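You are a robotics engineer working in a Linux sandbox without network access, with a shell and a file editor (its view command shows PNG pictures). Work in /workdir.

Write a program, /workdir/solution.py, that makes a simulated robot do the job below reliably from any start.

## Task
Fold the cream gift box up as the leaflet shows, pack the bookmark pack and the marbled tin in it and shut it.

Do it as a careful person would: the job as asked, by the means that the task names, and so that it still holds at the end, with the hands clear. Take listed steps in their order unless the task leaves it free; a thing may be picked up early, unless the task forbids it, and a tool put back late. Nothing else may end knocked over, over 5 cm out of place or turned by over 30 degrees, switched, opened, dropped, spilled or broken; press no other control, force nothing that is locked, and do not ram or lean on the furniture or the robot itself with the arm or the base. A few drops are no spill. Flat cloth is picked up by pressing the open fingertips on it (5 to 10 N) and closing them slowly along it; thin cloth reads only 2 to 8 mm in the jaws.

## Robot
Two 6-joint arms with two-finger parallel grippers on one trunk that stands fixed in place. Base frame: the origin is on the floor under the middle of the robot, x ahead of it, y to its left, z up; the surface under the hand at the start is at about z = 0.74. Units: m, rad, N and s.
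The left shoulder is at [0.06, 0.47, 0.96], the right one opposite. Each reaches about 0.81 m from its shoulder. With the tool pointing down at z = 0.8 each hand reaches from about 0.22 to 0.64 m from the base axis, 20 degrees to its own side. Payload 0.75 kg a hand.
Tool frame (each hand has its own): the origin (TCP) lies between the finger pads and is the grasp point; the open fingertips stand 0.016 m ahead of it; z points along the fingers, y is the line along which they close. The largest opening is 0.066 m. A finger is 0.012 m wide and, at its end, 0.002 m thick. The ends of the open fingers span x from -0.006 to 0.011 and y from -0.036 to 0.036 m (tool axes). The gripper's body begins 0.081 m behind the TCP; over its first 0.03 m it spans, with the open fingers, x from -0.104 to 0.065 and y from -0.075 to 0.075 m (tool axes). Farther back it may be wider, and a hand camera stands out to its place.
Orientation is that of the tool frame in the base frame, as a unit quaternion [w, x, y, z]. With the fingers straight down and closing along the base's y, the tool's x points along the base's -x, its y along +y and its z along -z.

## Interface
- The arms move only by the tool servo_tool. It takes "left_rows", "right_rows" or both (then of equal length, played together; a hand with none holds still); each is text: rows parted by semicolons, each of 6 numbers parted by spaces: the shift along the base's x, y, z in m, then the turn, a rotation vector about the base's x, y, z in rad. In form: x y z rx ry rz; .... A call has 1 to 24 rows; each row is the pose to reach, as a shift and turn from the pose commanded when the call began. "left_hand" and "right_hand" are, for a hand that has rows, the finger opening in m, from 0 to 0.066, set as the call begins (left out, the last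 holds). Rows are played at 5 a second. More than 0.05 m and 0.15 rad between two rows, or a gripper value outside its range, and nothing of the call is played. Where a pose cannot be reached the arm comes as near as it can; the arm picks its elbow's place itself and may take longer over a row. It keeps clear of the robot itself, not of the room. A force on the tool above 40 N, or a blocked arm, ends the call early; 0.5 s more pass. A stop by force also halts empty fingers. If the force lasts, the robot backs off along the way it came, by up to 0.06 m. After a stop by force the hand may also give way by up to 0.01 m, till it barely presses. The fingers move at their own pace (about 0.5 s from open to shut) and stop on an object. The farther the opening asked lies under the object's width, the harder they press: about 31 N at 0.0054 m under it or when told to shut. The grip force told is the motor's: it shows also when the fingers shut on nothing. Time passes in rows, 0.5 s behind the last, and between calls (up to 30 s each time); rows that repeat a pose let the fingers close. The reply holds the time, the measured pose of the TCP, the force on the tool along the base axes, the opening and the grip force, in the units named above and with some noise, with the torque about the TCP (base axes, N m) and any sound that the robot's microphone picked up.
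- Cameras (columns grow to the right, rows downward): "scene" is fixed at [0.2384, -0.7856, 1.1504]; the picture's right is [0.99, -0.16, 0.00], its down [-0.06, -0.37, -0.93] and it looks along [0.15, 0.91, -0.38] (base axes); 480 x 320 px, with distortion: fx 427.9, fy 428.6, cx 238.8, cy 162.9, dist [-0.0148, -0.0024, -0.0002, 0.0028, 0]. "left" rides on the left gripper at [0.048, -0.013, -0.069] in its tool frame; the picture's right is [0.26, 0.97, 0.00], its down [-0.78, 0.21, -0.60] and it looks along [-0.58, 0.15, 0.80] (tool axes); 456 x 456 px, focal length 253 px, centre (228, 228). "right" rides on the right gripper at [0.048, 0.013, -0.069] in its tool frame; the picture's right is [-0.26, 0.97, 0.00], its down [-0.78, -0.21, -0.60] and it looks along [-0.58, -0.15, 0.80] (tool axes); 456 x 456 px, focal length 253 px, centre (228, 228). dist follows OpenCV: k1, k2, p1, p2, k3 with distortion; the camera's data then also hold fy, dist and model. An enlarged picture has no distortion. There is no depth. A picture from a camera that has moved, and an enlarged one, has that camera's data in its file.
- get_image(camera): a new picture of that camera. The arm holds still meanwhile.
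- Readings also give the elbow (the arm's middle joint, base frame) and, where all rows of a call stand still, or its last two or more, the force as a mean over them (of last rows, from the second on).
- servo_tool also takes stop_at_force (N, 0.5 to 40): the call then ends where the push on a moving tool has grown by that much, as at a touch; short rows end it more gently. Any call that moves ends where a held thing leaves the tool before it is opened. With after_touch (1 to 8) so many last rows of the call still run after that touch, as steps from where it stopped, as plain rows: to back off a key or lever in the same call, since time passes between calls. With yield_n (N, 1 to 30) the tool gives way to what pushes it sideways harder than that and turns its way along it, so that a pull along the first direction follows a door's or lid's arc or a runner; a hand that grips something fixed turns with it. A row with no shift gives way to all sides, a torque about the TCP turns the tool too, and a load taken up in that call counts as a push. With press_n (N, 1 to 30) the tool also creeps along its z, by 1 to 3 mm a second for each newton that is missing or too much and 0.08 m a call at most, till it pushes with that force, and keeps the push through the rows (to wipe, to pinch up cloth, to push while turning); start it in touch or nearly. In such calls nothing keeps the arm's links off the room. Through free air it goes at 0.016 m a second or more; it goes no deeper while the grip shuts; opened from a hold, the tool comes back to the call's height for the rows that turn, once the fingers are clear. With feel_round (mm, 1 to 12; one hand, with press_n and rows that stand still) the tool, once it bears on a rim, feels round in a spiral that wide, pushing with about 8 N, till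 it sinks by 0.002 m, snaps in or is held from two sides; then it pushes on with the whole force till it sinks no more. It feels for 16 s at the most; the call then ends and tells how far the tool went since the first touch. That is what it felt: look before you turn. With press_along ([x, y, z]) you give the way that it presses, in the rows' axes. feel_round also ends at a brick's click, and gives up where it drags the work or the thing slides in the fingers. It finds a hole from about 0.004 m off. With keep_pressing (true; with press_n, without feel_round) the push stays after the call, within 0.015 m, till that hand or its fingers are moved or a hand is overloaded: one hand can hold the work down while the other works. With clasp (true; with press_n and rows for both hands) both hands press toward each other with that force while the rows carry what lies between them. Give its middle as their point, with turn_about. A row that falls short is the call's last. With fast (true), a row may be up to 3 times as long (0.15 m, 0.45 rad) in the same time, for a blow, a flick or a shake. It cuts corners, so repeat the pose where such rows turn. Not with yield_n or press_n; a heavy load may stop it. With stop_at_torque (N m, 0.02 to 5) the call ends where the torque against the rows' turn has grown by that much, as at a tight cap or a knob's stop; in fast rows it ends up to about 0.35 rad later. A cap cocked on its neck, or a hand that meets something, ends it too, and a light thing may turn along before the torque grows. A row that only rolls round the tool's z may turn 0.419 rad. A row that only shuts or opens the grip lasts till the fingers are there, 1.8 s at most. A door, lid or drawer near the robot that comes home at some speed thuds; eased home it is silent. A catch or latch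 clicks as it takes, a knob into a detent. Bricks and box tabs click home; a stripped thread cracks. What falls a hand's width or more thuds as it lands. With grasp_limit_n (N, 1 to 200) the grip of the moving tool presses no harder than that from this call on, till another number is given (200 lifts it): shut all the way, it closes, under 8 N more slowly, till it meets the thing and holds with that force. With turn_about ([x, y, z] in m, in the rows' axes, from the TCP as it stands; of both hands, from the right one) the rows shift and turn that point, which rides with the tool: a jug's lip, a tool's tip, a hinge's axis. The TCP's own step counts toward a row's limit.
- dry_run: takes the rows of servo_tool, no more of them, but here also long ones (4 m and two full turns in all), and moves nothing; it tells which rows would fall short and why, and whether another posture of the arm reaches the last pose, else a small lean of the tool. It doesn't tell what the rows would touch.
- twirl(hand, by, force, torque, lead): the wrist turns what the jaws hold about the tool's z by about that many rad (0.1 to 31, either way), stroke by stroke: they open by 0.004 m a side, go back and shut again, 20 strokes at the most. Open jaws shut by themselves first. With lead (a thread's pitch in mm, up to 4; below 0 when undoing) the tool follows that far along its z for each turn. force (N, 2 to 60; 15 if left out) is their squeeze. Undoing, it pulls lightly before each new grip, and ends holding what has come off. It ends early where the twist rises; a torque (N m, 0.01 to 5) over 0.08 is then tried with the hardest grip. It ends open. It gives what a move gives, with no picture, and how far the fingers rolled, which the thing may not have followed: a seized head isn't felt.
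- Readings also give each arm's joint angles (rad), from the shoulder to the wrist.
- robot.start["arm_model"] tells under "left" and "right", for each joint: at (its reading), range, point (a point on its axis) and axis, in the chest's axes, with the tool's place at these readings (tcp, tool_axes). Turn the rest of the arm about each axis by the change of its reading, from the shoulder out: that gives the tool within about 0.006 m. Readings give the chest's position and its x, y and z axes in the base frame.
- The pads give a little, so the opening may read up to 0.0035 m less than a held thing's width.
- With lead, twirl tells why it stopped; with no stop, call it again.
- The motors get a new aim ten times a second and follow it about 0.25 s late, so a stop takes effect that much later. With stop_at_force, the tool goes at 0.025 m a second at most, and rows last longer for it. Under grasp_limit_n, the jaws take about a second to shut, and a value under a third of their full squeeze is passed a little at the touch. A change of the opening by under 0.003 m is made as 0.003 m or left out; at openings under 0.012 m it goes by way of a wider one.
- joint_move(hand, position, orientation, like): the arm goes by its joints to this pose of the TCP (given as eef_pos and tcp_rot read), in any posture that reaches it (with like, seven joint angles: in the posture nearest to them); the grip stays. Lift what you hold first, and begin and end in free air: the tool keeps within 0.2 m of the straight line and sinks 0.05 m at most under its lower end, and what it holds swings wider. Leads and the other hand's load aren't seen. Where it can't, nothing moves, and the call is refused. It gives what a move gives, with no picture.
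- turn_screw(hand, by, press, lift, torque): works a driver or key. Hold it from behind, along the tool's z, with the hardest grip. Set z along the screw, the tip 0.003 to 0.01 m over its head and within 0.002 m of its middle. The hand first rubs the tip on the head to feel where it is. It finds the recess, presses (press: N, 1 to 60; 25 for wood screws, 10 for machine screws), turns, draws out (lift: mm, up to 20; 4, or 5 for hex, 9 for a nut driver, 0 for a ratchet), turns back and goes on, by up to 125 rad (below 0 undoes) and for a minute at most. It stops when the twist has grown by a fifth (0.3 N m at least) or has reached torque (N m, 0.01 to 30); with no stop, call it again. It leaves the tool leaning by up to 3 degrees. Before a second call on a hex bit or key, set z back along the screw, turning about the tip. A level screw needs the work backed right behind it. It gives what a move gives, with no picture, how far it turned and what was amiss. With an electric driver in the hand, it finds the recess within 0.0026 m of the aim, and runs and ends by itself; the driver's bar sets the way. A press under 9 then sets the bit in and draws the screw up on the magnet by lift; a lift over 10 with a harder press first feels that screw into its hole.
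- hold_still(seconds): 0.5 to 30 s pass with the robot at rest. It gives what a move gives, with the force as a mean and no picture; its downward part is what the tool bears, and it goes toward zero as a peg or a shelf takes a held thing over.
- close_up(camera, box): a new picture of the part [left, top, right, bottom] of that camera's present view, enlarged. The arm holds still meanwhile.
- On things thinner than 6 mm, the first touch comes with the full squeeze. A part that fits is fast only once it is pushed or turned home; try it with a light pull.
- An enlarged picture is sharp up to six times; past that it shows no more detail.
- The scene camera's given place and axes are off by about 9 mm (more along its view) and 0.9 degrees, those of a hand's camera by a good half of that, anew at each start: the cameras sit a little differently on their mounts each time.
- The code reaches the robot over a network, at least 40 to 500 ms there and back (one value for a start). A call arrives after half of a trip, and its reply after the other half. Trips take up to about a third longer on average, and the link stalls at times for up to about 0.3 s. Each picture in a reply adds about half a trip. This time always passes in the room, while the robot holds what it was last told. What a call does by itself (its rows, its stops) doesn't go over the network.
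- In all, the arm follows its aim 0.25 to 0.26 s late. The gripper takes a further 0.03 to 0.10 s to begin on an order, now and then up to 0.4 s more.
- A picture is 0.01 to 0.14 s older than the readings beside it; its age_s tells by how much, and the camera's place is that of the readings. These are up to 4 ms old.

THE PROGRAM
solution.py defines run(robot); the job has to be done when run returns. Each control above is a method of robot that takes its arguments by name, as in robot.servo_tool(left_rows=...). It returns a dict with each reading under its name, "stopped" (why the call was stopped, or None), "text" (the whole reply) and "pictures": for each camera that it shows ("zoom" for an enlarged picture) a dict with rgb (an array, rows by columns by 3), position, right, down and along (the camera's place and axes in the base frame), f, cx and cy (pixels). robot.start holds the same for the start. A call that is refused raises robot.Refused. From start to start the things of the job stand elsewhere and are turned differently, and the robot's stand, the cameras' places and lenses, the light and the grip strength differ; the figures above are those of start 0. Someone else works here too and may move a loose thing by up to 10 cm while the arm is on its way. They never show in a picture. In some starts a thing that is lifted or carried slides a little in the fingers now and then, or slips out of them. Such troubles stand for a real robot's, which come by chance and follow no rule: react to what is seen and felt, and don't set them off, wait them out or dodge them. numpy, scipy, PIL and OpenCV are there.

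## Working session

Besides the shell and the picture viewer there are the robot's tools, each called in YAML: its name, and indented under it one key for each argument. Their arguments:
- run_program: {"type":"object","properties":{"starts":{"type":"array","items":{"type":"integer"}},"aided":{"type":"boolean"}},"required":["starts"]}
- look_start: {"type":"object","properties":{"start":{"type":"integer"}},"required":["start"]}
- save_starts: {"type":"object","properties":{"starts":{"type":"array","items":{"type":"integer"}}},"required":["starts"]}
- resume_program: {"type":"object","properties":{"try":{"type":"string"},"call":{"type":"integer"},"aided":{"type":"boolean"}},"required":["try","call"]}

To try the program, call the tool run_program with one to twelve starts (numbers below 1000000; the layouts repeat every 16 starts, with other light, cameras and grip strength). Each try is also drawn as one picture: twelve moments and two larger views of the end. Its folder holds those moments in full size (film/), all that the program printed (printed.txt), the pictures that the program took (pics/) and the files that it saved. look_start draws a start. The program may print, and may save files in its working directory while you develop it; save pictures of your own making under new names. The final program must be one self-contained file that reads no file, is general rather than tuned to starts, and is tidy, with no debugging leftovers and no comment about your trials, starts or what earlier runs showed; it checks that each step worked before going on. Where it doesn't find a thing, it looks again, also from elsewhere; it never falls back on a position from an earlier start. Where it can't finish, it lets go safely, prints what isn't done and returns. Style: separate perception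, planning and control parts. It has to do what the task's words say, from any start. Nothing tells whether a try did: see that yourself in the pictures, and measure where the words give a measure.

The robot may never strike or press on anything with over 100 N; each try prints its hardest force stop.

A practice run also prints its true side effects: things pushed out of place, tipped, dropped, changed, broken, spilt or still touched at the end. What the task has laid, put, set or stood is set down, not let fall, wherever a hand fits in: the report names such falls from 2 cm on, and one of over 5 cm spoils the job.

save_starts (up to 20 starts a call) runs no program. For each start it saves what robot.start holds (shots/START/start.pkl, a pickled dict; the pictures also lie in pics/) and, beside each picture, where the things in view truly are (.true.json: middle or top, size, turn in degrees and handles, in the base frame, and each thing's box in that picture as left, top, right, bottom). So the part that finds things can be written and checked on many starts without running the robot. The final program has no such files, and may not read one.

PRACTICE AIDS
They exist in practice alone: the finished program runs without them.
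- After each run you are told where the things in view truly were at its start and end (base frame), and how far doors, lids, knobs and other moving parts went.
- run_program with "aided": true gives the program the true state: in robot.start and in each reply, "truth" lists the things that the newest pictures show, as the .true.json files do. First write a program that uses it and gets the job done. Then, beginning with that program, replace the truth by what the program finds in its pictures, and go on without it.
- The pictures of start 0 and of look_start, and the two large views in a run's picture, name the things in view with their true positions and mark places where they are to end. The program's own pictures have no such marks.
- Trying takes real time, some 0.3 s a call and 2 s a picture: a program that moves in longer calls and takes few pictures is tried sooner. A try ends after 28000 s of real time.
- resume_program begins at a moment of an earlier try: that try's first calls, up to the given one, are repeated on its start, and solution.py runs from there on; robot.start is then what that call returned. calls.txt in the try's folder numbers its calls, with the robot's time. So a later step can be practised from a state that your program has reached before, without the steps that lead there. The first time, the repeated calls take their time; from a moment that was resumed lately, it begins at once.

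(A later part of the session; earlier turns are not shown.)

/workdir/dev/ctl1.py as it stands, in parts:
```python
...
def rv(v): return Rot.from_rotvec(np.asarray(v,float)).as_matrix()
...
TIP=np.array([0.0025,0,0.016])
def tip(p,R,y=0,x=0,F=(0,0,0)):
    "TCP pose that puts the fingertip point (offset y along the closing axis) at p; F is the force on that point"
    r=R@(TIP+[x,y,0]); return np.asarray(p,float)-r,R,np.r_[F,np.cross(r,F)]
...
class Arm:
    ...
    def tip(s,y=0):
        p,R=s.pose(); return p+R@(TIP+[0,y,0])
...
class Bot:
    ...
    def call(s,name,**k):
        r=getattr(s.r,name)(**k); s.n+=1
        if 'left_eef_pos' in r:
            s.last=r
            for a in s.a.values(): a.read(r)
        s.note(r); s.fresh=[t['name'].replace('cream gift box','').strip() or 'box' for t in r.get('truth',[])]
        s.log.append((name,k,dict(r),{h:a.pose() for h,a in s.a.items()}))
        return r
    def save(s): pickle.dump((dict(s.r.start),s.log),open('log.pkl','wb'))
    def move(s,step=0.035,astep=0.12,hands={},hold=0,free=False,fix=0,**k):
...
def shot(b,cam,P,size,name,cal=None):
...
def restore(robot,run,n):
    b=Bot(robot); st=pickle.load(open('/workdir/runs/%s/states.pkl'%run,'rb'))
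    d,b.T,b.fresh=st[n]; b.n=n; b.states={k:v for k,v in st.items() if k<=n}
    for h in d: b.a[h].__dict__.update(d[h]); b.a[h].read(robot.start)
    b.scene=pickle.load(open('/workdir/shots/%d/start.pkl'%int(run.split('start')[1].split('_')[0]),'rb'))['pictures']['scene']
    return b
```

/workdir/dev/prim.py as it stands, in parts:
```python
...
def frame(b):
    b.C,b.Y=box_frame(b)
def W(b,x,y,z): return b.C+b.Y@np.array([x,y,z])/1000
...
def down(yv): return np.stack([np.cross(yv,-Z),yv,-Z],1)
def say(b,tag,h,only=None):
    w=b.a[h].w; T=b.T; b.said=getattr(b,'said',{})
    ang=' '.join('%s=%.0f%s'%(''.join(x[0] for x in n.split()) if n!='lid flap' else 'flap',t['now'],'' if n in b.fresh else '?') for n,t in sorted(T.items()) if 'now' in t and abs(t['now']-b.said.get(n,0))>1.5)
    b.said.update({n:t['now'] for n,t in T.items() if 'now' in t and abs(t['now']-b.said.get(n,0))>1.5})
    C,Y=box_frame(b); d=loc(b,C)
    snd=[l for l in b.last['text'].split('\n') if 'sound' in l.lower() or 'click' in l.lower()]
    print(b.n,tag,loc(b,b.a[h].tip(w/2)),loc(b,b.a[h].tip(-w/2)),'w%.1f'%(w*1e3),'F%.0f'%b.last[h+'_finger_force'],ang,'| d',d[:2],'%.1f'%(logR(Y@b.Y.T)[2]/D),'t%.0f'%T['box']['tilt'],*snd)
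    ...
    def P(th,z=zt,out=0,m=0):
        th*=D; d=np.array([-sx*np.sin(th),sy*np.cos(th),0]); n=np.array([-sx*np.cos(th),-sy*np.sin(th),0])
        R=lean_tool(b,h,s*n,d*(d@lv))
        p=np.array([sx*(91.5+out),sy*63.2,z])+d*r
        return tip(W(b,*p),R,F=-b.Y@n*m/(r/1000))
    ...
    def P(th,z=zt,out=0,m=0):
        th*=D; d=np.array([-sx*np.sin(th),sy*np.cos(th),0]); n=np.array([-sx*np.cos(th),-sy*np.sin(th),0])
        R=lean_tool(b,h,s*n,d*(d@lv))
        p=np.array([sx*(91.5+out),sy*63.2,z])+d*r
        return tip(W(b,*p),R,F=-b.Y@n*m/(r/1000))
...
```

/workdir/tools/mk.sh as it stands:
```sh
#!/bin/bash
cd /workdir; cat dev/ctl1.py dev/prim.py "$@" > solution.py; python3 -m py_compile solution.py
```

resume_program:
  try: "036_start12"
  call: 61
  aided: true

```text
start 12: the program ran to its end; ended at 252 s after 96 calls; force stops 0; side effects: keepsake front is still touched; keepsake inner is still touched; picture: runs/038_start12/film.png
truly, at the start (base frame, m): cream gift box middle [0.387, 0.029, 0.741], turned 2.0 degrees; bookmark pack middle [0.295, -0.261, 0.749], turned -161.0 degrees; cream gift box inside top [0.387, 0.031, 0.743], turned 2.0 degrees; marbled tin middle [0.39, -0.251, 0.75], turned 44.0 degrees; cream gift box back wall middle [0.384, 0.119, 0.741], turned to -0.0 degrees (shut 90.0, open 0.0); cream gift box left back ear middle [0.269, 0.115, 0.741], turned to 0.0 degrees (shut 90.0, open 0.0); cream gift box left side middle [0.272, 0.026, 0.741], turned to 0.0 degrees (shut 90.0, open 0.0); cream gift box lid middle [0.382, 0.204, 0.741], turned to -0.0 degrees (shut 90.0, open 0.0); cream gift box left lid wing middle [0.277, 0.204, 0.741], turned to 0.0 degrees (shut 90.0, open 0.0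); cream gift box front wall middle [0.389, -0.061, 0.741], turned to -0.0 degrees (shut 90.0, open 0.0); cream gift box right back ear middle [0.499, 0.122, 0.741], turned to 0.0 degrees (shut 90.0, open 0.0); cream gift box left front ear middle [0.274, -0.067, 0.741], turned to -0.0 degrees (shut 90.0, open 0.0); cream gift box right side middle [0.502, 0.032, 0.741], turned to 0.0 degrees (shut 90.0, open 0.0); cream gift box inner wall middle [0.391, -0.115, 0.741], turned to 0.0 degrees (shut 90.0, open 0.0); cream gift box wall top middle [0.39, -0.088, 0.741], turned to -0.0 degrees (shut 90.0, open 0.0); cream gift box right lid wing middle [0.486, 0.21, 0.741], turned to 0.0 degrees (shut 90.0, open 0.0)
truly, at the end (base frame, m): cream gift box middle [0.392, 0.032, 0.776], turned -1.0 degrees; bookmark pack middle [0.295, -0.261, 0.749], turned -161.0 degrees; cream gift box inside top [0.392, 0.034, 0.777], turned -1.0 degrees; marbled tin middle [0.39, -0.251, 0.75], turned 44.0 degrees; cream gift box inner wall middle [0.391, -0.01, 0.825], turned to 92.2 degrees (shut 90.0, open 0.0); cream gift box wall top middle [0.39, -0.03, 0.837], turned to 33.6 degrees (shut 90.0, open 0.0); cream gift box front wall middle [0.39, -0.033, 0.81], turned to 82.5 degrees (shut 90.0, open 0.0); cream gift box left front ear middle [0.327, -0.025, 0.811], turned to 88.8 degrees (shut 90.0, open 0.0); cream gift box right front ear middle [0.454, -0.028, 0.811], turned to 88.8 degrees (shut 90.0, open 0.0); cream gift box back wall middle [0.394, 0.121, 0.761], turned to 1.9 degrees (shut 90.0, open 0.0); cream gift box left back ear middle [0.326, 0.107, 0.788], turned to 75.0 degrees (shut 90.0, open 0.0); cream gift box right back ear middle [0.46, 0.101, 0.789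], turned to 79.4 degrees (shut 90.0, open 0.0); cream gift box lid middle [0.396, 0.205, 0.752], turned to 1.7 degrees (shut 90.0, open 0.0); cream gift box left side middle [0.299, 0.038, 0.799], turned to 86.8 degrees (shut 90.0, open 0.0); cream gift box right side middle [0.485, 0.033, 0.799], turned to 86.8 degrees (shut 90.0, open 0.0); cream gift box left lid wing middle [0.292, 0.211, 0.751], turned to 0.7 degrees (shut 90.0, open 0.0)
truly, parts that move: cream gift box back wall turns from 90 (shut) to 0 (open) degrees: -0 at the start, -0.8 to 1.9 on the way, 1.9 at the end; cream gift box left back ear turns from 90 (shut) to 0 (open) degrees: 0 at the start, -1.7 to 138.1 on the way, 75 at the end; cream gift box left side turns from 90 (shut) to 0 (open) degrees: 0 at the start, 0 to 87.6 on the way, 86.8 at the end; cream gift box lid turns from 90 (shut) to 0 (open) degrees: -0 at the start, -0.3 to 1.7 on the way, 1.7 at the end; cream gift box left lid wing turns from 90 (shut) to 0 (open) degrees: 0 at the start, 0 to 0.7 on the way, 0.7 at the end; cream gift box front wall turns from 90 (shut) to 0 (open) degrees: -0 at the start, -0.2 to 92.2 on the way, 82.5 at the end; cream gift box right back ear turns from 90 (shut) to 0 (open) degrees: 0 at the start, -0.9 to 151.8 on the way, 79.4 at the end; cream gift box left front ear turns from 90 (shut) to 0 (open) degrees: -0 at the start, -1.8 to 138.6 on the way, 88.8 at the end
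[6.8 2.5] -3.7 t0
103   back [-43.1  74.3  27.4] [-42.5  70.1  27.4] w4.3 F2 lbe=85 | d [7.1 2.1] -3.7 t0
104   open [-56.5  82.7  72.4] [-53.1  57.6  72.2] w25.4 F0 lbe=76 ls=82 | d [7.1 2.1] -3.7 t0
108 rbe fork [ 98.1 105.2  21.6] [ 86.4 105.3  21.7] w11.7 F1 rbe=2 | d [0.  0.2] -0.0 t0
110   turned [69.2 25.6 21.2] [72.  24.2 21.2] w3.1 F32 rbe=152 rs=82 | d [-1.7  1.3] 0.7 t0
111   back [47.4 71.8 19.4] [46.8 68.  19.4] w3.9 F0 rbe=85 | d [-0.1  1.5] 0.3 t0
112   open [56.7 83.5 69.4] [53.1 58.7 69.1] w25.0 F0 rbe=80 rs=80 | d [-0.1  1.5] 0.3 t0
122 lfe fork [ -90.4 -105.8   28.6] [ -99.  -105.9   28.6] w8.6 F0  | d [ 0.5 -0.4] -0.0 t0
123   turned [-66.1 -30.2  28.5] [-63.6 -32.7  28.5] w3.5 F2 lfe=139 ls=87 | d [ 0.5 -0.5] -0.1 t0
124   back [-51.9 -74.5  25.4] [-52.9 -77.4  25.4] w3.1 F1 lfe=71 | d [ 0.5 -0.5] -0.1 t0
125   open [-51.5 -65.4  74.9] [-59.9 -89.4  75.2] w25.4 F0 ls=82 | d [ 0.5 -0.5] -0.1 t0
129 rfe fork [  87.9 -105.    23. ] [  96.5 -105.    23. ] w8.6 F0 rfe=5 | d [ 0.2 -0.1] 0.0 t0
130   turned [ 51.8 -36.4  28.3] [ 48.8 -39.5  28.3] w4.3 F2 rfe=128 | d [-5.3 -4.5] -2.9 t0
STOP stopped in row 3 (right hand): the held thing left the tool; the commanded pose is now the measured one []
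131   back [ 48.5 -42.3  30.8] [ 46.4 -45.6  30.8] w3.9 F2 bw=2 rfe=119 | d [-5.1 -4.5] -2.9 t2
132   open [ 50.8 -66.   69.1] [ 59.  -89.6  69.2] w25.0 F0 bw=-0 rfe=67 | d [-4.8 -4.6] -2.8 t0
140 drag [  4. 176.  69.] [-61.2 166.1  69.5] w65.9 F0  | d [-13.7  24.7] 4.2 t0
143 hold [29.1  2.8  5.9] [-31.    3.3   5.8] w60.1 F0  | d [ 0.4 -0.2] -0.0 t0
146 lift [  -0.1 -159.1   27.6] [  -0.1 -159.1   27.6] w0.0 F20 fw=8 iw=8 wt=13 | d [ 0.3 -0.6] 0.1 t0
148  up [ -1.8 -42.7  84.2] [ -2.  -77.6  54.3] w46.0 F0 fw=87 iw=13 lfe=92 ls=73 rfe=94 rs=70 wt=29 | d [1.5 0.6] 0.4 t0
150  over [  3.  -23.1  59.2] [  3.6 -66.7  42. ] w46.8 F2 fw=91 iw=42 lfe=104 ls=80 rfe=104 rs=80 wt=40 | d [3.8 2.7] 0.9 t0
152  free [  2.9 -21.5  53.5] [  2.6 -65.2  36.7] w46.8 F2 iw=51 ls=81 rs=81 | d [3.5 3.7] 0.9 t0
153  e35 [  2.3 -25.1  48.4] [  2.3 -62.5  47.4] w37.4 F0 iw=71 lfe=101 rfe=101 wt=31 | d [2.8 4. ] 0.9 t0
154  e62 [  0.5 -35.3  21.3] [  0.6 -61.4  20.8] w26.1 F2 fw=89 iw=108 lfe=90 ls=86 rfe=90 rs=86 wt=42 | d [2.3 5.6] 0.4 t0
155  pinch [ -0.2 -55.8  19.4] [ -0.1 -64.   19.3] w8.2 F27 fw=91 iw=122 ls=88 rs=88 wt=58 | d [1.3 3.1] 0.8 t2
[]
157  open [ -1.5 -45.5  75.2] [ -1.3 -84.9  75.6] w39.4 F1 bw=2 fw=82 iw=92 l=2 wt=34 | d [  0.4 -20.8] 0.1 t10
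calls 157
```

```bash
cd /workdir; head -14 runs/038_start12/printed.txt | cut -c1-160; cat > dev/e15.py <<'E'
def run(robot):
    b=restore(robot,'038_start12',155); b.call('get_image',camera='scene'); h='right'; x=0
    try:
        frame(b); ew=b.Y@np.array([0,1.,0]); k=b.Y@np.array([1.,0,0])
        snd=lambda: print('   ',b.a[h].F,[l for l in b.last['text'].split('\n') if not l.startswith(('left','right','chest','time','stops'))][:3])
        p,R=b.a[h].goal[:2]
        for F,N,dz in ((16,10,2),(16,18,5),(14,24,8),(12,24,10)):
            b.move(right=(p-Z*dz/1000,R,np.r_[0,0,N,0,0,0]),hands={h:0.0},grasp_limit_n=F,hold=4); say(b,'F%d N%d'%(F,N),h); snd()
        b.move(right=[(p,R)],hands={h:0.05},hold=3); say(b,'open',h); snd()
        b.move(right=[(p+Z*.07,R)]); say(b,'up',h)
        shot(b,'scene',W(b,0,-50,40),0.11,'end')
    finally: b.save()
E
tools/mk.sh dev/e15.py
```

```text
68 drag [ 33.7 229.9  70.6] [-32.2 232.5  70.8] w65.9 F0 lbe=-2 lfe=-2? ls=81 rs=78 | d [-2.4 70.6] -0.7 t0
72 inner close [  -2.3 -104.6    1.6] [  -2.3 -165.4   -1.1] w60.8 F13  | d [ 0.1 -1. ] -0.1 t0
73   roll [  -2.3 -111.     2.5] [  -2.7 -140.    20. ] w33.9 F0  | d [-0.2  0.6] -0.3 t0
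74   open [  -2.2 -104.2   59.6] [  -2.5 -154.1   59.5] w49.9 F0  | d [-2.8  7.1] -0.0 t0
78 inner close [  -1.  -104.4    1.6] [  -1.1 -165.9   -1. ] w61.6 F13  | d [ 0.2 -1.6] -0.1 t0
79   roll [  -1.8 -115.3    2.7] [  -1.9 -127.3    9.9] w14.0 F0  | d [-0.2 -2.2] -0.5 t0
80   open [  -1.8 -103.8   60.6] [  -2.  -153.7   60.7] w49.9 F0 wt=3 | d [-2.9  9.1] -0.6 t0
84 inner close [  -1.7 -104.5    1.6] [  -1.8 -165.    -1. ] w60.5 F17  | d [-0.  -0.7] -0.0 t0
85   roll [  -3.5 -118.6    2. ] [  -3.5 -118.6    2. ] w0.0 F26  | d [-0.7 -3.6] -0.5 t0
86   open [  -1.5 -104.5   59.1] [  -1.6 -154.4   59.1] w49.9 F0  | d [-2.2 12.3] -0.9 t0
92 drag [ 25.8 -19.9  68.5] [-40.1 -20.2  68.7] w65.9 F0  | d [   7.1 -139.9] 0.8 t0
101 lbe fork [-96.7 106.9  27.3] [-92.4 106.8  27.3] w4.3 F1 lbe=1 ls=83 | d [0.  0.4] -0.0 t0
102   turned [-55.1  39.1  26.5] [-59.1  36.5  26.6] w4.7 F3 lbe=138 ls=84 | d [6.8 2.5] -3.7 t0
103   back [-43.1  74.3  27.4] [-42.5  70.1  27.4] w4.3 F2 lbe=85 | d [7.1 2.1] -3.7 t0
```

resume_program:
  try: "038_start12"
  call: 155
  aided: true

```text
start 12: the program ran to its end; ended at 259 s after 8 calls; force stops 0; side effects: none; picture: runs/039_start12/film.png
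truly, at the start (base frame, m): cream gift box middle [0.387, 0.029, 0.741], turned 2.0 degrees; bookmark pack middle [0.295, -0.261, 0.749], turned -161.0 degrees; cream gift box inside top [0.387, 0.031, 0.743], turned 2.0 degrees; marbled tin middle [0.39, -0.251, 0.75], turned 44.0 degrees; cream gift box back wall middle [0.384, 0.119, 0.741], turned to -0.0 degrees (shut 90.0, open 0.0); cream gift box left back ear middle [0.269, 0.115, 0.741], turned to 0.0 degrees (shut 90.0, open 0.0); cream gift box left side middle [0.272, 0.026, 0.741], turned to 0.0 degrees (shut 90.0, open 0.0); cream gift box lid middle [0.382, 0.204, 0.741], turned to -0.0 degrees (shut 90.0, open 0.0); cream gift box left lid wing middle [0.277, 0.204, 0.741], turned to 0.0 degrees (shut 90.0, open 0.0); cream gift box front wall middle [0.389, -0.061, 0.741], turned to -0.0 degrees (shut 90.0, open 0.0); cream gift box right back ear middle [0.499, 0.122, 0.741], turned to 0.0 degrees (shut 90.0, open 0.0); cream gift box left front ear middle [0.274, -0.067, 0.741], turned to -0.0 degrees (shut 90.0, open 0.0); cream gift box right side middle [0.502, 0.032, 0.741], turned to 0.0 degrees (shut 90.0, open 0.0); cream gift box inner wall middle [0.391, -0.115, 0.741], turned to 0.0 degrees (shut 90.0, open 0.0); cream gift box wall top middle [0.39, -0.088, 0.741], turned to -0.0 degrees (shut 90.0, open 0.0); cream gift box right lid wing middle [0.486, 0.21, 0.741], turned to 0.0 degrees (shut 90.0, open 0.0)
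truly, at the end (base frame, m): cream gift box middle [0.395, 0.056, 0.742], turned -1.0 degrees; bookmark pack middle [0.295, -0.261, 0.749], turned -161.0 degrees; cream gift box inside top [0.395, 0.058, 0.743], turned -1.0 degrees; marbled tin middle [0.39, -0.251, 0.75], turned 44.0 degrees; cream gift box inner wall middle [0.393, -0.021, 0.795], turned to 68.4 degrees (shut 90.0, open 0.0); cream gift box wall top middle [0.392, -0.041, 0.781], turned to 33.1 degrees (shut 90.0, open 0.0); cream gift box front wall middle [0.393, -0.026, 0.76], turned to 50.1 degrees (shut 90.0, open 0.0); cream gift box left front ear middle [0.327, -0.011, 0.769], turned to 80.0 degrees (shut 90.0, open 0.0); cream gift box right front ear middle [0.461, -0.015, 0.77], turned to 78.3 degrees (shut 90.0, open 0.0); cream gift box back wall middle [0.397, 0.146, 0.742], turned to -0.0 degrees (shut 90.0, open 0.0); cream gift box left back ear middle [0.327, 0.128, 0.769], turned to 74.9 degrees (shut 90.0, open 0.0); cream gift box right back ear middle [0.467, 0.122, 0.769], turned to 79.3 degrees (shut 90.0, open 0.0); cream gift box lid middle [0.399, 0.231, 0.741], turned to 0.0 degrees (shut 90.0, open 0.0); cream gift box left side middle [0.3, 0.058, 0.765], turned to 81.2 degrees (shut 90.0, open 0.0); cream gift box right side middle [0.491, 0.054, 0.765], turned to 79.1 degrees (shut 90.0, open 0.0); cream gift box left lid wing middle [0.295, 0.237, 0.742], turned to 0.7 degrees (shut 90.0, open 0.0)
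truly, parts that move: cream gift box back wall turns from 90 (shut) to 0 (open) degrees: -0 at the start, -0.9 to 1.6 on the way, -0 at the end; cream gift box left back ear turns from 90 (shut) to 0 (open) degrees: 0 at the start, -1.7 to 138.1 on the way, 74.9 at the end; cream gift box left side turns from 90 (shut) to 0 (open) degrees: 0 at the start, 0 to 88 on the way, 81.2 at the end; cream gift box lid turns from 90 (shut) to 0 (open) degrees: -0 at the start, -0.3 to 0.3 on the way, 0 at the end; cream gift box left lid wing turns from 90 (shut) to 0 (open) degrees: 0 at the start, 0 to 0.7 on the way, 0.7 at the end; cream gift box front wall turns from 90 (shut) to 0 (open) degrees: -0 at the start, -0.2 to 92.2 on the way, 50.1 at the end; cream gift box right back ear turns from 90 (shut) to 0 (open) degrees: 0 at the start, -0.9 to 151.8 on the way, 79.3 at the end; cream gift box left front ear turns from 90 (shut) to 0 (open) degrees: -0 at the start, -1.8 to 138.6 on the way, 80 at the end
157 F16 N10 [ -2.1 -58.6  19.2] [ -2.1 -66.8  19.1] w8.2 F18 fw=90 iw=120 lbe=75 lfe=90 ls=88 rbe=80 rfe=90 rs=88 wt=59 | d [0. 0.] 0.0 t1
    [3.  6.5 9.8] []
158 F16 N18 [ -2.1 -58.6  19.1] [ -2.1 -66.8  19. ] w8.2 F17  | d [ 0.  -0.1] 0.0 t1
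    [-4.2 -5.  20.3] []
159 F14 N24 [ -2.1 -58.1  12.4] [ -2.1 -66.7  12.3] w8.6 F14  | d [ 0.  -0.1] 0.0 t1
    [ 2.2  4.6 21. ] []
160 F12 N24 [ -2.4 -58.4   8.2] [ -2.5 -67.    8.1] w8.6 F14 iw=118 wt=61 | d [ 0.  -0.4] 0.0 t1
    [ 1.9  4.9 19.7] []
161 open [ -4.2 -49.2   4.4] [ -4.7 -99.1   5.6] w49.9 F0 fw=56 iw=69 lfe=82 ls=82 rfe=81 rs=80 wt=33 | d [ 0.5 -9.6] -0.6 t0
    [ 3.7  5.5 -5.7] []
162 up [ -1.4 -44.1  78.6] [ -2. -94.  79.] w49.9 F0 fw=50 lfe=80 rfe=78 | d [1.5 0.8] -0.5 t0
calls 163
```

View /workdir/runs/038_start12/shots.png

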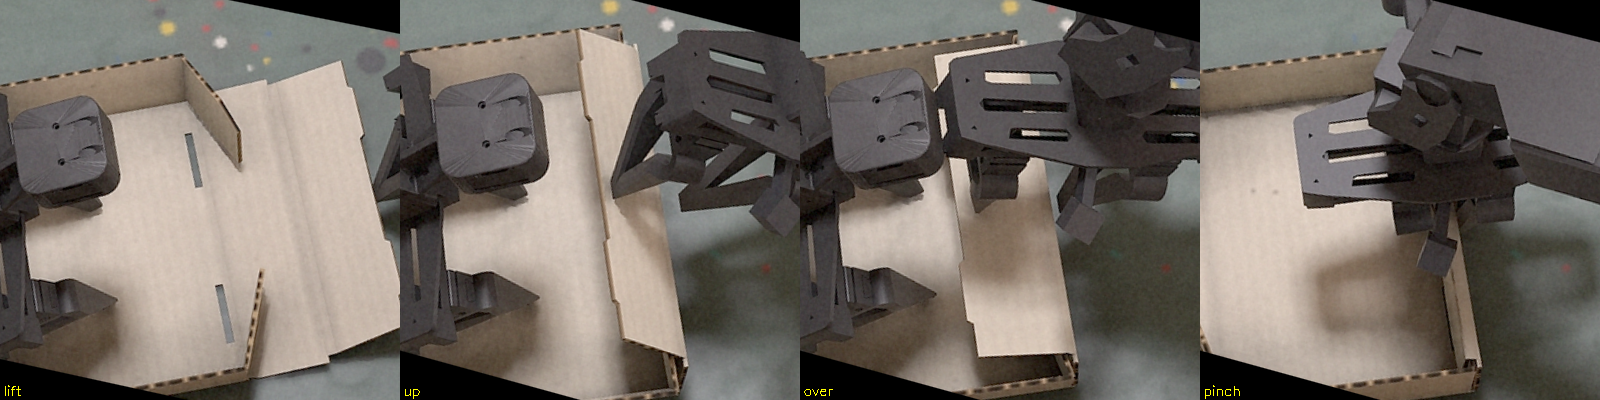

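```bash
cd /workdir; cat > dev/e15.py <<'E'
def run(robot):
    b=restore(robot,'038_start12',154); b.call('get_image',camera='scene'); h='right'; x=0
    try:
        frame(b); ew=b.Y@np.array([0,1.,0]); k=b.Y@np.array([1.,0,0])
        snd=lambda: print('   ',b.a[h].F,[l for l in b.last['text'].split('\n') if not l.startswith(('left','right','chest','time','stops'))][:3])
        R=down(ew); P=lambda z,N=0,y=-65: tip(W(b,0,y,z),R,F=Z*N)
        b.move(right=P(24,2),hands={h:0.0},grasp_limit_n=5,hold=7); say(b,'F5',h); snd()
        b.move(right=P(18,8),hold=2); say(b,'slide',h); snd()
        b.move(right=P(17,8),hands={h:0.0},grasp_limit_n=7,hold=4); say(b,'F7',h); snd()
        b.move(right=P(12,11),hold=2); say(b,'slide',h); snd()
        b.move(right=P(12,11),hands={h:0.0},grasp_limit_n=10,hold=4); say(b,'F10',h); snd()
        b.move(right=P(7,14),hold=2); say(b,'slide',h); snd()
        b.move(right=P(10),hands={h:0.024},hold=3); say(b,'open',h); snd()
        shot(b,'scene',W(b,0,-50,40),0.11,'end')
    finally: b.save()
E
tools/mk.sh dev/e15.py
```

```text
(no output)
```

resume_program:
  try: "038_start12"
  call: 154
  aided: true

```text
start 12: the program ran to its end; ended at 259 s after 9 calls; force stops 0; side effects: keepsake front is still touched; keepsake inner is still touched; picture: runs/040_start12/film.png
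truly, at the start (base frame, m): cream gift box middle [0.387, 0.029, 0.741], turned 2.0 degrees; bookmark pack middle [0.295, -0.261, 0.749], turned -161.0 degrees; cream gift box inside top [0.387, 0.031, 0.743], turned 2.0 degrees; marbled tin middle [0.39, -0.251, 0.75], turned 44.0 degrees; cream gift box back wall middle [0.384, 0.119, 0.741], turned to -0.0 degrees (shut 90.0, open 0.0); cream gift box left back ear middle [0.269, 0.115, 0.741], turned to 0.0 degrees (shut 90.0, open 0.0); cream gift box left side middle [0.272, 0.026, 0.741], turned to 0.0 degrees (shut 90.0, open 0.0); cream gift box lid middle [0.382, 0.204, 0.741], turned to -0.0 degrees (shut 90.0, open 0.0); cream gift box left lid wing middle [0.277, 0.204, 0.741], turned to 0.0 degrees (shut 90.0, open 0.0); cream gift box front wall middle [0.389, -0.061, 0.741], turned to -0.0 degrees (shut 90.0, open 0.0); cream gift box right back ear middle [0.499, 0.122, 0.741], turned to 0.0 degrees (shut 90.0, open 0.0); cream gift box left front ear middle [0.274, -0.067, 0.741], turned to -0.0 degrees (shut 90.0, open 0.0); cream gift box right side middle [0.502, 0.032, 0.741], turned to 0.0 degrees (shut 90.0, open 0.0); cream gift box inner wall middle [0.391, -0.115, 0.741], turned to 0.0 degrees (shut 90.0, open 0.0); cream gift box wall top middle [0.39, -0.088, 0.741], turned to -0.0 degrees (shut 90.0, open 0.0); cream gift box right lid wing middle [0.486, 0.21, 0.741], turned to 0.0 degrees (shut 90.0, open 0.0)
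truly, at the end (base frame, m): cream gift box middle [0.394, 0.042, 0.742], turned -1.0 degrees; bookmark pack middle [0.295, -0.261, 0.749], turned -161.0 degrees; cream gift box inside top [0.394, 0.043, 0.744], turned -1.0 degrees; marbled tin middle [0.39, -0.251, 0.75], turned 44.0 degrees; cream gift box inner wall middle [0.393, -0.013, 0.772], turned to 118.4 degrees (shut 90.0, open 0.0); cream gift box front wall middle [0.393, -0.025, 0.766], turned to 89.6 degrees (shut 90.0, open 0.0); cream gift box wall top middle [0.393, -0.023, 0.792], turned to 41.5 degrees (shut 90.0, open 0.0); cream gift box right front ear middle [0.456, -0.023, 0.767], turned to 89.6 degrees (shut 90.0, open 0.0); cream gift box left front ear middle [0.33, -0.021, 0.767], turned to 89.6 degrees (shut 90.0, open 0.0); cream gift box back wall middle [0.395, 0.132, 0.742], turned to -0.4 degrees (shut 90.0, open 0.0); cream gift box left back ear middle [0.328, 0.113, 0.767], turned to 75.0 degrees (shut 90.0, open 0.0); cream gift box right side middle [0.486, 0.04, 0.766], turned to 87.6 degrees (shut 90.0, open 0.0); cream gift box right back ear middle [0.461, 0.109, 0.767], turned to 79.4 degrees (shut 90.0, open 0.0); cream gift box left side middle [0.301, 0.043, 0.766], turned to 87.6 degrees (shut 90.0, open 0.0); cream gift box lid middle [0.397, 0.217, 0.742], turned to 0.1 degrees (shut 90.0, open 0.0); cream gift box left lid wing middle [0.292, 0.222, 0.742], turned to 0.7 degrees (shut 90.0, open 0.0)
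truly, parts that move: cream gift box back wall turns from 90 (shut) to 0 (open) degrees: -0 at the start, -0.4 to 1.6 on the way, -0.4 at the end; cream gift box left back ear turns from 90 (shut) to 0 (open) degrees: 0 at the start, -1.7 to 138.1 on the way, 75 at the end; cream gift box left side turns from 90 (shut) to 0 (open) degrees: 0 at the start, 0 to 87.6 on the way, 87.6 at the end; cream gift box lid turns from 90 (shut) to 0 (open) degrees: -0 at the start, -0.3 to 0.3 on the way, 0.1 at the end; cream gift box left lid wing turns from 90 (shut) to 0 (open) degrees: 0 at the start, 0 to 0.7 on the way, 0.7 at the end; cream gift box front wall turns from 90 (shut) to 0 (open) degrees: -0 at the start, -0.2 to 92.2 on the way, 89.6 at the end; cream gift box right back ear turns from 90 (shut) to 0 (open) degrees: 0 at the start, -0.9 to 151.8 on the way, 79.4 at the end; cream gift box left front ear turns from 90 (shut) to 0 (open) degrees: -0 at the start, -1.8 to 138.6 on the way, 89.6 at the end
156 F5 [ -2.2 -50.5  19.8] [ -2.  -74.7  19.7] w24.2 F3 fw=89 iw=111 lbe=75 lfe=90 ls=86 rbe=80 rfe=90 rs=86 wt=43 | d [-0.5 -7.6] 0.5 t0
    [ 7.8 11.9 -3.8] []
157 slide [ -2.2 -53.9  15.8] [ -2.  -76.9  15.9] w23.0 F4 iw=115 | d [ -0.5 -10.2] 0.4 t0
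    [-5.9 -7.1  3.6] []
158 F7 [ -1.9 -55.7  15.5] [ -1.7 -76.   15.5] w20.3 F4 iw=119 | d [-0.1 -9.5] 0.6 t0
    [2.8 4.  3.8] []
159 slide [ -1.2 -58.2  12.8] [ -1.1 -75.7  12.8] w17.5 F4 iw=122 | d [ 0.3 -8.9] 0.6 t0
    [ -7.8 -10.    9.4] []
160 F10 [ -1.1 -61.3  11.4] [ -1.  -74.6  11.5] w13.3 F8 wt=49 | d [ 0.4 -8.2] 0.4 t0
    [-2.5 -4.2  6.5] []
161 slide [ -0.2 -63.3   7.2] [ -0.2 -73.8   7.3] w10.5 F8 wt=55 | d [ 0.9 -7.3] 0.5 t0
    [-2.8 -4.6 11.2] []
162 open [ -1.7 -60.2   6.6] [ -1.6 -82.8   7. ] w22.6 F3 iw=118 wt=42 | d [ -0.3 -16. ] 0.1 t0
    [ 3.5  4.4 -3.8] []
calls 163
```

```bash
cd /workdir; cat > dev/e15.py <<'E'
def run(robot):
    b=restore(robot,'038_start12',148); b.call('get_image',camera='scene'); h='right'; x=0; g='left'
    try:
        frame(b); ew=b.Y@np.array([0,1.,0]); k=b.Y@np.array([1.,0,0])
        snd=lambda: [print('   ',l) for l in b.last['text'].split('\n') if not l.startswith(('left','right','chest','time','stops'))][:3]
        R=lambda t: rv(k*t*D)@down(ew)
        O=lambda y,z,t,w,F=(0,0): tip(W(b,x,y,z),R(t),-w/2000,F=b.Y@np.array([0,-F[0],F[1]]))
        b.move(right=O(-69,42,40,46,(3,2)),step=.006); say(b,'touch',h)
        b.move(right=O(-69,42,40,30,(3,2)),hands={h:.030},hold=1); say(b,'w30',h)
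        b.move(right=O(-69,42,40,19,(3,3)),hands={h:.019},hold=1); say(b,'w19',h)
        b.move(right=O(-69,41,25,19,(2,6)),astep=.08); say(b,'t25',h)
        q,Rl=b.a[g].goal[:2]
        b.move(**{g:[(q+Z*.006,Rl),(q+Z*.06+ew*.03,Rl),(q+Z*.08+ew*.09,Rl)]}); say(b,' free',h)
        b.move(right=O(-69,41,5,19,(0,10)),astep=.08); say(b,'t5',h)
        b.move(right=O(-69,35,0,19,(0,12)),step=.004); say(b,'z35',h)
        b.move(right=O(-69,26,0,19,(0,12)),step=.004); say(b,'z26',h)
        b.move(right=O(-69,18,0,14,(0,12)),hands={h:.014},step=.004); say(b,'z18',h); snd()
        b.move(right=O(-68,12,0,10,(0,12)),hands={h:0.0},grasp_limit_n=12,hold=5); say(b,'F12',h); snd()
        b.move(right=O(-68,12,0,10,(0,5)),hands={h:0.0},grasp_limit_n=200,hold=3); say(b,'F30',h); snd()
        b.move(right=O(-68,12,0,10),hands={h:0.024},hold=3); say(b,'open',h); snd()
    finally: b.save()
E
tools/mk.sh dev/e15.py; grep -h "h2\|inner" -A3 runs/02[456]_start12/printed.txt | cut -c1-150 | head -40
```

```text
120 inner close [  -1.5 -101.6    1.7] [  -1.2 -164.     1.9] w62.4 F10  | d [-0.1 -0.1] -0.0 t0
121   roll [  -1.8 -101.7    3.5] [  -2.8 -142.9   39.3] w54.6 F3 iw=13 wt=44 | d [0.7 3.6] -1.1 t0
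123   open [ -0.8 -97.4  44.4] [  -0.6 -163.3   44.6] w65.9 F0 iw=1 wt=18 | d [-0.4 12.9] -0.9 t0
126 inner close [ -0.5 -99.1   1.6] [  -0.2 -161.1    1.9] w62.0 F10  | d [0. 0.] 0.0 t0
127   roll [ -1.6 -99.8   3.7] [  -2.1 -137.4   36.6] w49.9 F4 iw=11 wt=57 | d [-0.2  5.7] -0.6 t0
129   open [ -0.7 -93.7  44.2] [  -0.4 -159.2   44.3] w65.5 F0 iw=0 wt=27 | d [-2.7 14. ] 0.4 t0
132 inner close [ -1.  -96.6   1.7] [  -0.5 -157.8    1.9] w61.2 F10  | d [ 0.  -0.3] 0.0 t0
133   roll [ -1.8 -95.9   3.6] [  -2.6 -128.5   32.1] w43.3 F2 iw=11 wt=81 | d [-0.3  0.6] -0.3 t0
134   squeeze [   0.  -112.7    5.5] [   0.  -114.2    7.1] w2.3 F15 iw=7 wt=130 | d [ 2.9 -4.6] -0.1 t0
137   open [   0.1 -107.2   70.2] [   0.3 -137.1   67.6] w30.0 F0 iw=2 wt=75 | d [ 2.4 -6. ] 0.6 t0
--
120 inner close [  -2.7 -101.9    1.8] [  -2.4 -163.9    1.9] w62.0 F10  | d [0.1 0.1] 0.1 t0
121   roll [  -4.1 -103.1    3.5] [  -4.8 -141.8   37.4] w51.5 F4 iw=11 wt=43 | d [-0.1  6.8] -0.7 t0
123   open [ -0.6 -96.   43.8] [  -0.7 -161.5   43.8] w65.5 F0 iw=0 wt=14 | d [-1.4 19.1] -0.1 t0
126 inner close [ -0.8 -99.7   1.9] [  -1.  -162.5    1.8] w62.8 F10  | d [0. 0.] 0.0 t0
127   roll [  -3.2 -101.     3.5] [  -4.1 -138.5   36.4] w49.9 F5 iw=11 wt=52 | d [-0.7  7.1] -1.1 t0
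129   open [ -0.  -93.2  44.1] [   0.3 -159.1   44. ] w65.9 F0 iw=0 wt=24 | d [-3.9 13.2] 0.2 t0
132 inner close [ -1.5 -96.6   2. ] [  -1.  -158.2    2.1] w61.6 F10  | d [0. 0.] 0.0 t0
133   roll [ -2.9 -97.8   3.6] [  -3.4 -130.6   32.4] w43.7 F3 iw=11 wt=79 | d [-0.1  0.4] 0.0 t0
STOP stopped in row 4 (left hand): the held thing left the tool; the commanded pose is now the measured one []
135   open [ -1.7 -90.9  44.5] [  -1.6 -150.6   44.8] w59.7 F0 iw=1 wt=45 | d [-0.6 10.6] 0.4 t0
138 inner close [ -0.9 -91.2   1.8] [  -0.7 -142.3    1.6] w51.1 F4 wt=51 | d [-0.  -0.3] -0.1 t0
139   roll [ -0.3 -91.5   3. ] [  -0.6 -105.8   15.6] w19.1 F0 iw=10 wt=119 | d [-0.  -0.5] -0.0 t0
140   squeeze [   3.4 -112.4    6.6] [   3.4 -113.8    8.1] w2.0 F21 iw=3 lfe=82 rfe=82 wt=134 | d [ 2.  -6.3] -0.1 t0
143   open [  -1.1 -106.9   70.1] [  -1.2 -136.8   67.4] w30.0 F0 lfe=76 rfe=75 wt=75 | d [-0.3 -5.7] 0.1 t0
--
147 h2 close [ -5.  -84.3   2. ] [  -5.3 -130.7    2. ] w46.4 F0 lbe=94 lfe=76 llw=18 ls=74 flap=18? rbe=88 rfe=75 rlw=10? rs=73 wt=75 | d [-1.3  4.2]
148   roll [ -3.6 -85.2   2.6] [ -4.  -95.9  13.4] w15.2 F0 iw=6 lfe=86 rfe=86 wt=139 | d [-1.4  3.2] -0.2 t0
149   over [ -3.4 -86.2   2.3] [ -3.5 -93.2   9.6] w10.1 F20 iw=1 lfe=93 rfe=93 wt=155 | d [-1.6  2.1] 0.2 t0
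150   held [ -3.3 -86.4   2.4] [ -3.4 -93.1   9.4] w9.7 F20  | d [-1.6  2.1] 0.2 t0
```

resume_program:
  try: "038_start12"
  call: 148
  aided: true

```text
start 12: the program ran to its end; ended at 258 s after 13 calls; force stops 3, the hardest at 45 N; side effects: keepsake inner is still touched; keepsake does not stay where it was left; picture: runs/041_start12/film.png
truly, at the start (base frame, m): cream gift box middle [0.387, 0.029, 0.741], turned 2.0 degrees; bookmark pack middle [0.295, -0.261, 0.749], turned -161.0 degrees; cream gift box inside top [0.387, 0.031, 0.743], turned 2.0 degrees; marbled tin middle [0.39, -0.251, 0.75], turned 44.0 degrees; cream gift box back wall middle [0.384, 0.119, 0.741], turned to -0.0 degrees (shut 90.0, open 0.0); cream gift box left back ear middle [0.269, 0.115, 0.741], turned to 0.0 degrees (shut 90.0, open 0.0); cream gift box left side middle [0.272, 0.026, 0.741], turned to 0.0 degrees (shut 90.0, open 0.0); cream gift box lid middle [0.382, 0.204, 0.741], turned to -0.0 degrees (shut 90.0, open 0.0); cream gift box left lid wing middle [0.277, 0.204, 0.741], turned to 0.0 degrees (shut 90.0, open 0.0); cream gift box front wall middle [0.389, -0.061, 0.741], turned to -0.0 degrees (shut 90.0, open 0.0); cream gift box right back ear middle [0.499, 0.122, 0.741], turned to 0.0 degrees (shut 90.0, open 0.0); cream gift box left front ear middle [0.274, -0.067, 0.741], turned to -0.0 degrees (shut 90.0, open 0.0); cream gift box right side middle [0.502, 0.032, 0.741], turned to 0.0 degrees (shut 90.0, open 0.0); cream gift box inner wall middle [0.391, -0.115, 0.741], turned to 0.0 degrees (shut 90.0, open 0.0); cream gift box wall top middle [0.39, -0.088, 0.741], turned to -0.0 degrees (shut 90.0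, open 0.0); cream gift box right lid wing middle [0.486, 0.21, 0.741], turned to 0.0 degrees (shut 90.0, open 0.0)
truly, at the end (base frame, m): cream gift box middle [0.395, 0.051, 0.749], turned -1.0 degrees; bookmark pack middle [0.295, -0.261, 0.749], turned -161.0 degrees; cream gift box inside top [0.395, 0.052, 0.75], turned -1.0 degrees; marbled tin middle [0.39, -0.251, 0.75], turned 44.0 degrees; cream gift box wall top middle [0.394, -0.017, 0.788], turned to 98.5 degrees (shut 90.0, open 0.0); cream gift box inner wall middle [0.394, -0.003, 0.768], turned to 58.3 degrees (shut 90.0, open 0.0); cream gift box front wall middle [0.394, -0.018, 0.765], turned to 89.6 degrees (shut 90.0, open 0.0); cream gift box right front ear middle [0.456, -0.016, 0.765], turned to 89.6 degrees (shut 90.0, open 0.0); cream gift box left front ear middle [0.332, -0.014, 0.765], turned to 89.6 degrees (shut 90.0, open 0.0); cream gift box back wall middle [0.396, 0.14, 0.758], turned to -1.1 degrees (shut 90.0, open 0.0); cream gift box left back ear middle [0.33, 0.118, 0.78], turned to 75.3 degrees (shut 90.0, open 0.0); cream gift box right back ear middle [0.461, 0.115, 0.78], turned to 79.7 degrees (shut 90.0, open 0.0); cream gift box lid middle [0.397, 0.225, 0.765], turned to -1.1 degrees (shut 90.0, open 0.0); cream gift box right side middle [0.486, 0.047, 0.772], turned to 90.1 degrees (shut 90.0, open 0.0); cream gift box left side middle [0.303, 0.049, 0.772], turned to 90.1 degrees (shut 90.0, open 0.0); cream gift box left lid wing middle [0.292, 0.229, 0.765], turned to 0.7 degrees (shut 90.0, open 0.0)
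truly, parts that move: cream gift box back wall turns from 90 (shut) to 0 (open) degrees: -0 at the start, -1.1 to 1.6 on the way, -1.1 at the end; cream gift box left back ear turns from 90 (shut) to 0 (open) degrees: 0 at the start, -1.7 to 138.1 on the way, 75.3 at the end; cream gift box left side turns from 90 (shut) to 0 (open) degrees: 0 at the start, 0 to 90.1 on the way, 90.1 at the end; cream gift box lid turns from 90 (shut) to 0 (open) degrees: -0 at the start, -1.1 to 0.3 on the way, -1.1 at the end; cream gift box left lid wing turns from 90 (shut) to 0 (open) degrees: 0 at the start, 0 to 0.7 on the way, 0.7 at the end; cream gift box front wall turns from 90 (shut) to 0 (open) degrees: -0 at the start, -0.2 to 96.7 on the way, 89.6 at the end; cream gift box right back ear turns from 90 (shut) to 0 (open) degrees: 0 at the start, -0.9 to 151.8 on the way, 79.7 at the end; cream gift box left front ear turns from 90 (shut) to 0 (open) degrees: -0 at the start, -1.8 to 138.6 on the way, 89.6 at the end
150 touch [ -3.4 -28.2  76. ] [ -3.4 -63.7  45.6] w46.8 F1 fw=94 iw=16 lbe=76 lfe=107 ls=75 rbe=80 rfe=107 rs=73 wt=35 | d [0. 0.] 0.0 t0
151 w30 [ -1.2 -38.2  67.8] [ -1.2 -60.7  48. ] w30.0 F0 fw=97 iw=14 lfe=118 ls=72 rfe=117 wt=33 | d [0.2 0.4] 0.1 t0
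152 w19 [ -0.8 -45.6  62.1] [ -0.9 -60.6  49. ] w19.9 F3 lfe=113 rfe=113 rs=72 wt=35 | d [0.2 0.4] 0.1 t0
153 t25 [ -1.1 -47.3  58.6] [ -1.3 -65.1  49.7] w19.9 F3 rs=73 wt=42 | d [0.2 0.4] 0.1 t0
154  free [ -1.3 -46.8  58.1] [ -1.5 -64.7  49.3] w19.9 F2 lfe=115 rfe=115 wt=45 | d [0.2 0.4] 0.1 t0
155 t5 [ -0.9 -45.6  56.8] [ -1.1 -64.6  54.7] w19.1 F1 lfe=120 ls=75 rfe=120 rs=75 wt=51 | d [0.2 0.4] 0.1 t0
156 z35 [ -0.6 -45.1  56. ] [ -0.8 -63.4  55.4] w18.3 F0 lfe=122 rfe=122 wt=54 | d [0.2 0.4] 0.1 t0
STOP stopped in row 3 (right hand): the force on the tool passed its limit at 40 N (the readings are from after the stop); the commanded pose is now the measured one []
157 z26 [ -0.1 -44.   55.9] [ -0.2 -62.3  55.3] w18.3 F0 wt=57 | d [1.  1.9] 0.1 t0
STOP stopped in row 9 (right hand): the force on the tool passed its limit at 45 N (the readings are from after the stop); the commanded pose is now the measured one []
158 z18 [  0.9 -42.9  55.6] [  0.9 -56.1  55. ] w13.3 F0 fw=95 iw=12 lfe=120 ls=78 rfe=119 rs=78 wt=59 | d [1.7 3.7] 0.3 t0
    stopped in row 9 (right hand): the force on the tool passed its limit at 45 N (the readings are from after the stop); the commanded pose is now the measured one
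STOP stopped in row 4 (right hand): the force on the tool passed its limit at 40 N (the readings are from after the stop); the commanded pose is now the measured one []
159 F12 [  0.5 -43.4  49.5] [  0.5 -43.4  49.5] w0.0 F0 fw=90 lfe=94 ls=89 rfe=94 rs=89 wt=86 | d [1.7 3.7] 0.3 t0
    stopped in row 4 (right hand): the force on the tool passed its limit at 40 N (the readings are from after the stop); the commanded pose is now the measured one
160 F30 [  1.1 -48.2  39.8] [  1.1 -48.2  39.8] w0.0 F0 iw=54 lfe=90 rfe=90 wt=99 | d [1.8 4.5] 0.3 t0
161 open [  0.4 -35.4  41.2] [  0.6 -58.4  40.2] w23.0 F0 iw=58 | d [ 1.4 -2. ] 0.6 t6
calls 161
```

```bash
cd /workdir; cat >> dev/prim.py <<'E'
def chain(h1,h2,h3,r,off=1.4):
    d=lambda a: np.array([-np.cos(a*D),np.sin(a*D)]); a=h1+h2+h3
    return np.array([-66.6,1.4])+47.1*d(h1)+6.7*d(h1+h2)+r*d(a)+off*d(a-90)
def lead(b,h,path,off,gain=.8,lim=.012,**k):
    "follow path with the running position correction off (updated in place)"
    r=b.move(**{h:[(g[0]+off,)+tuple(g[1:]) for g in path]},**k)
    e=path[-1][0]+path[-1][1]@TIP-b.a[h].tip(); off+=gain*e; np.clip(off,-lim,lim,out=off)
    return np.round(b.Y.T@e*1e3,1)
E
cat > dev/e15.py <<'E'
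def run(robot):
    b=restore(robot,'038_start12',146); b.call('get_image',camera='scene'); h='right'; x=0; g='left'
    try:
        frame(b); ew=b.Y@np.array([0,1.,0]); k=b.Y@np.array([1.,0,0])
        snd=lambda: [print('   ',l) for l in b.last['text'].split('\n') if not l.startswith(('left','right','chest','time','stops'))][:3]
        R=lambda t: rv(k*t*D)@down(ew)
        I=lambda p,t,w,F=(0,0): tip(W(b,x,*p),R(t),w/2000,F=b.Y@np.array([0,-F[0],F[1]]))
        fl=np.array([-np.sin(20*D),np.cos(20*D)]); nf=np.array([fl[1],-fl[0]]); off=np.zeros(3)
        push=lambda a: chain(a,14+a/15,10,44)-fl*12-nf*3 if a<44 else chain(a,14+a/15,10,32,3.4)
        e=lead(b,h,[I(push(a),40,44,(1.5,0)) for a in np.linspace(28,68,6)],off,hands={h:.044},step=.016); say(b,'up68 %s'%e,h)
        e=lead(b,h,[I(push(a),40,44,(1.5,0)) for a in (78,88)],off,step=.012); say(b,'up88 %s'%e,h)
        e=lead(b,h,[I(chain(88,a,14,32,3.4),40-a/5,44,(1.5,1)) for a in (30,42)],off,step=.012); say(b,'over1 %s'%e,h)
        e=lead(b,h,[I(chain(86,56,17,32,3),27,44,(1,3)),I(chain(84,70,20,33,2.5),22,44,(0,4))],off,step=.012); say(b,'over2 %s'%e,h)
        q,Rl=b.a[g].goal[:2]
        b.move(**{g:[(q+Z*.006,Rl),(q+Z*.06+ew*.03,Rl),(q+Z*.08+ew*.09,Rl)]}); say(b,' free',h)
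        e=lead(b,h,[I(chain(85,82,22,33,2),12,44,(0,4))],off,step=.008,astep=.1); say(b,'e10 %s'%e,h)
        e=lead(b,h,[I(chain(86,90,30,33),0,39,(0,4))],off,hands={h:.039},step=.008,astep=.1); say(b,'e30 %s'%e,h)
        e=lead(b,h,[I(chain(89,92,58,33),-3,27,(0,3))],off,hands={h:.027},step=.008,astep=.1); say(b,'e60 %s'%e,h)
        b.move(right=I((-58.5,17)+off[1:]*1e3,-3,9.5,(0,3)),hands={h:0.0},hold=5,step=.005); say(b,'pinch',h); snd()
        for t in (5,-5):
            b.move(right=I((-58.5,17)+off[1:]*1e3,t,9.5,(0,5)),hold=1,astep=.06); say(b,'roll',h); snd()
        b.move(right=I((-58.5,17),0,9.5),hands={h:0.024},hold=3); say(b,'open',h); snd()
    finally: b.save()
E
tools/mk.sh dev/e15.py
```

```text
(no output)
```

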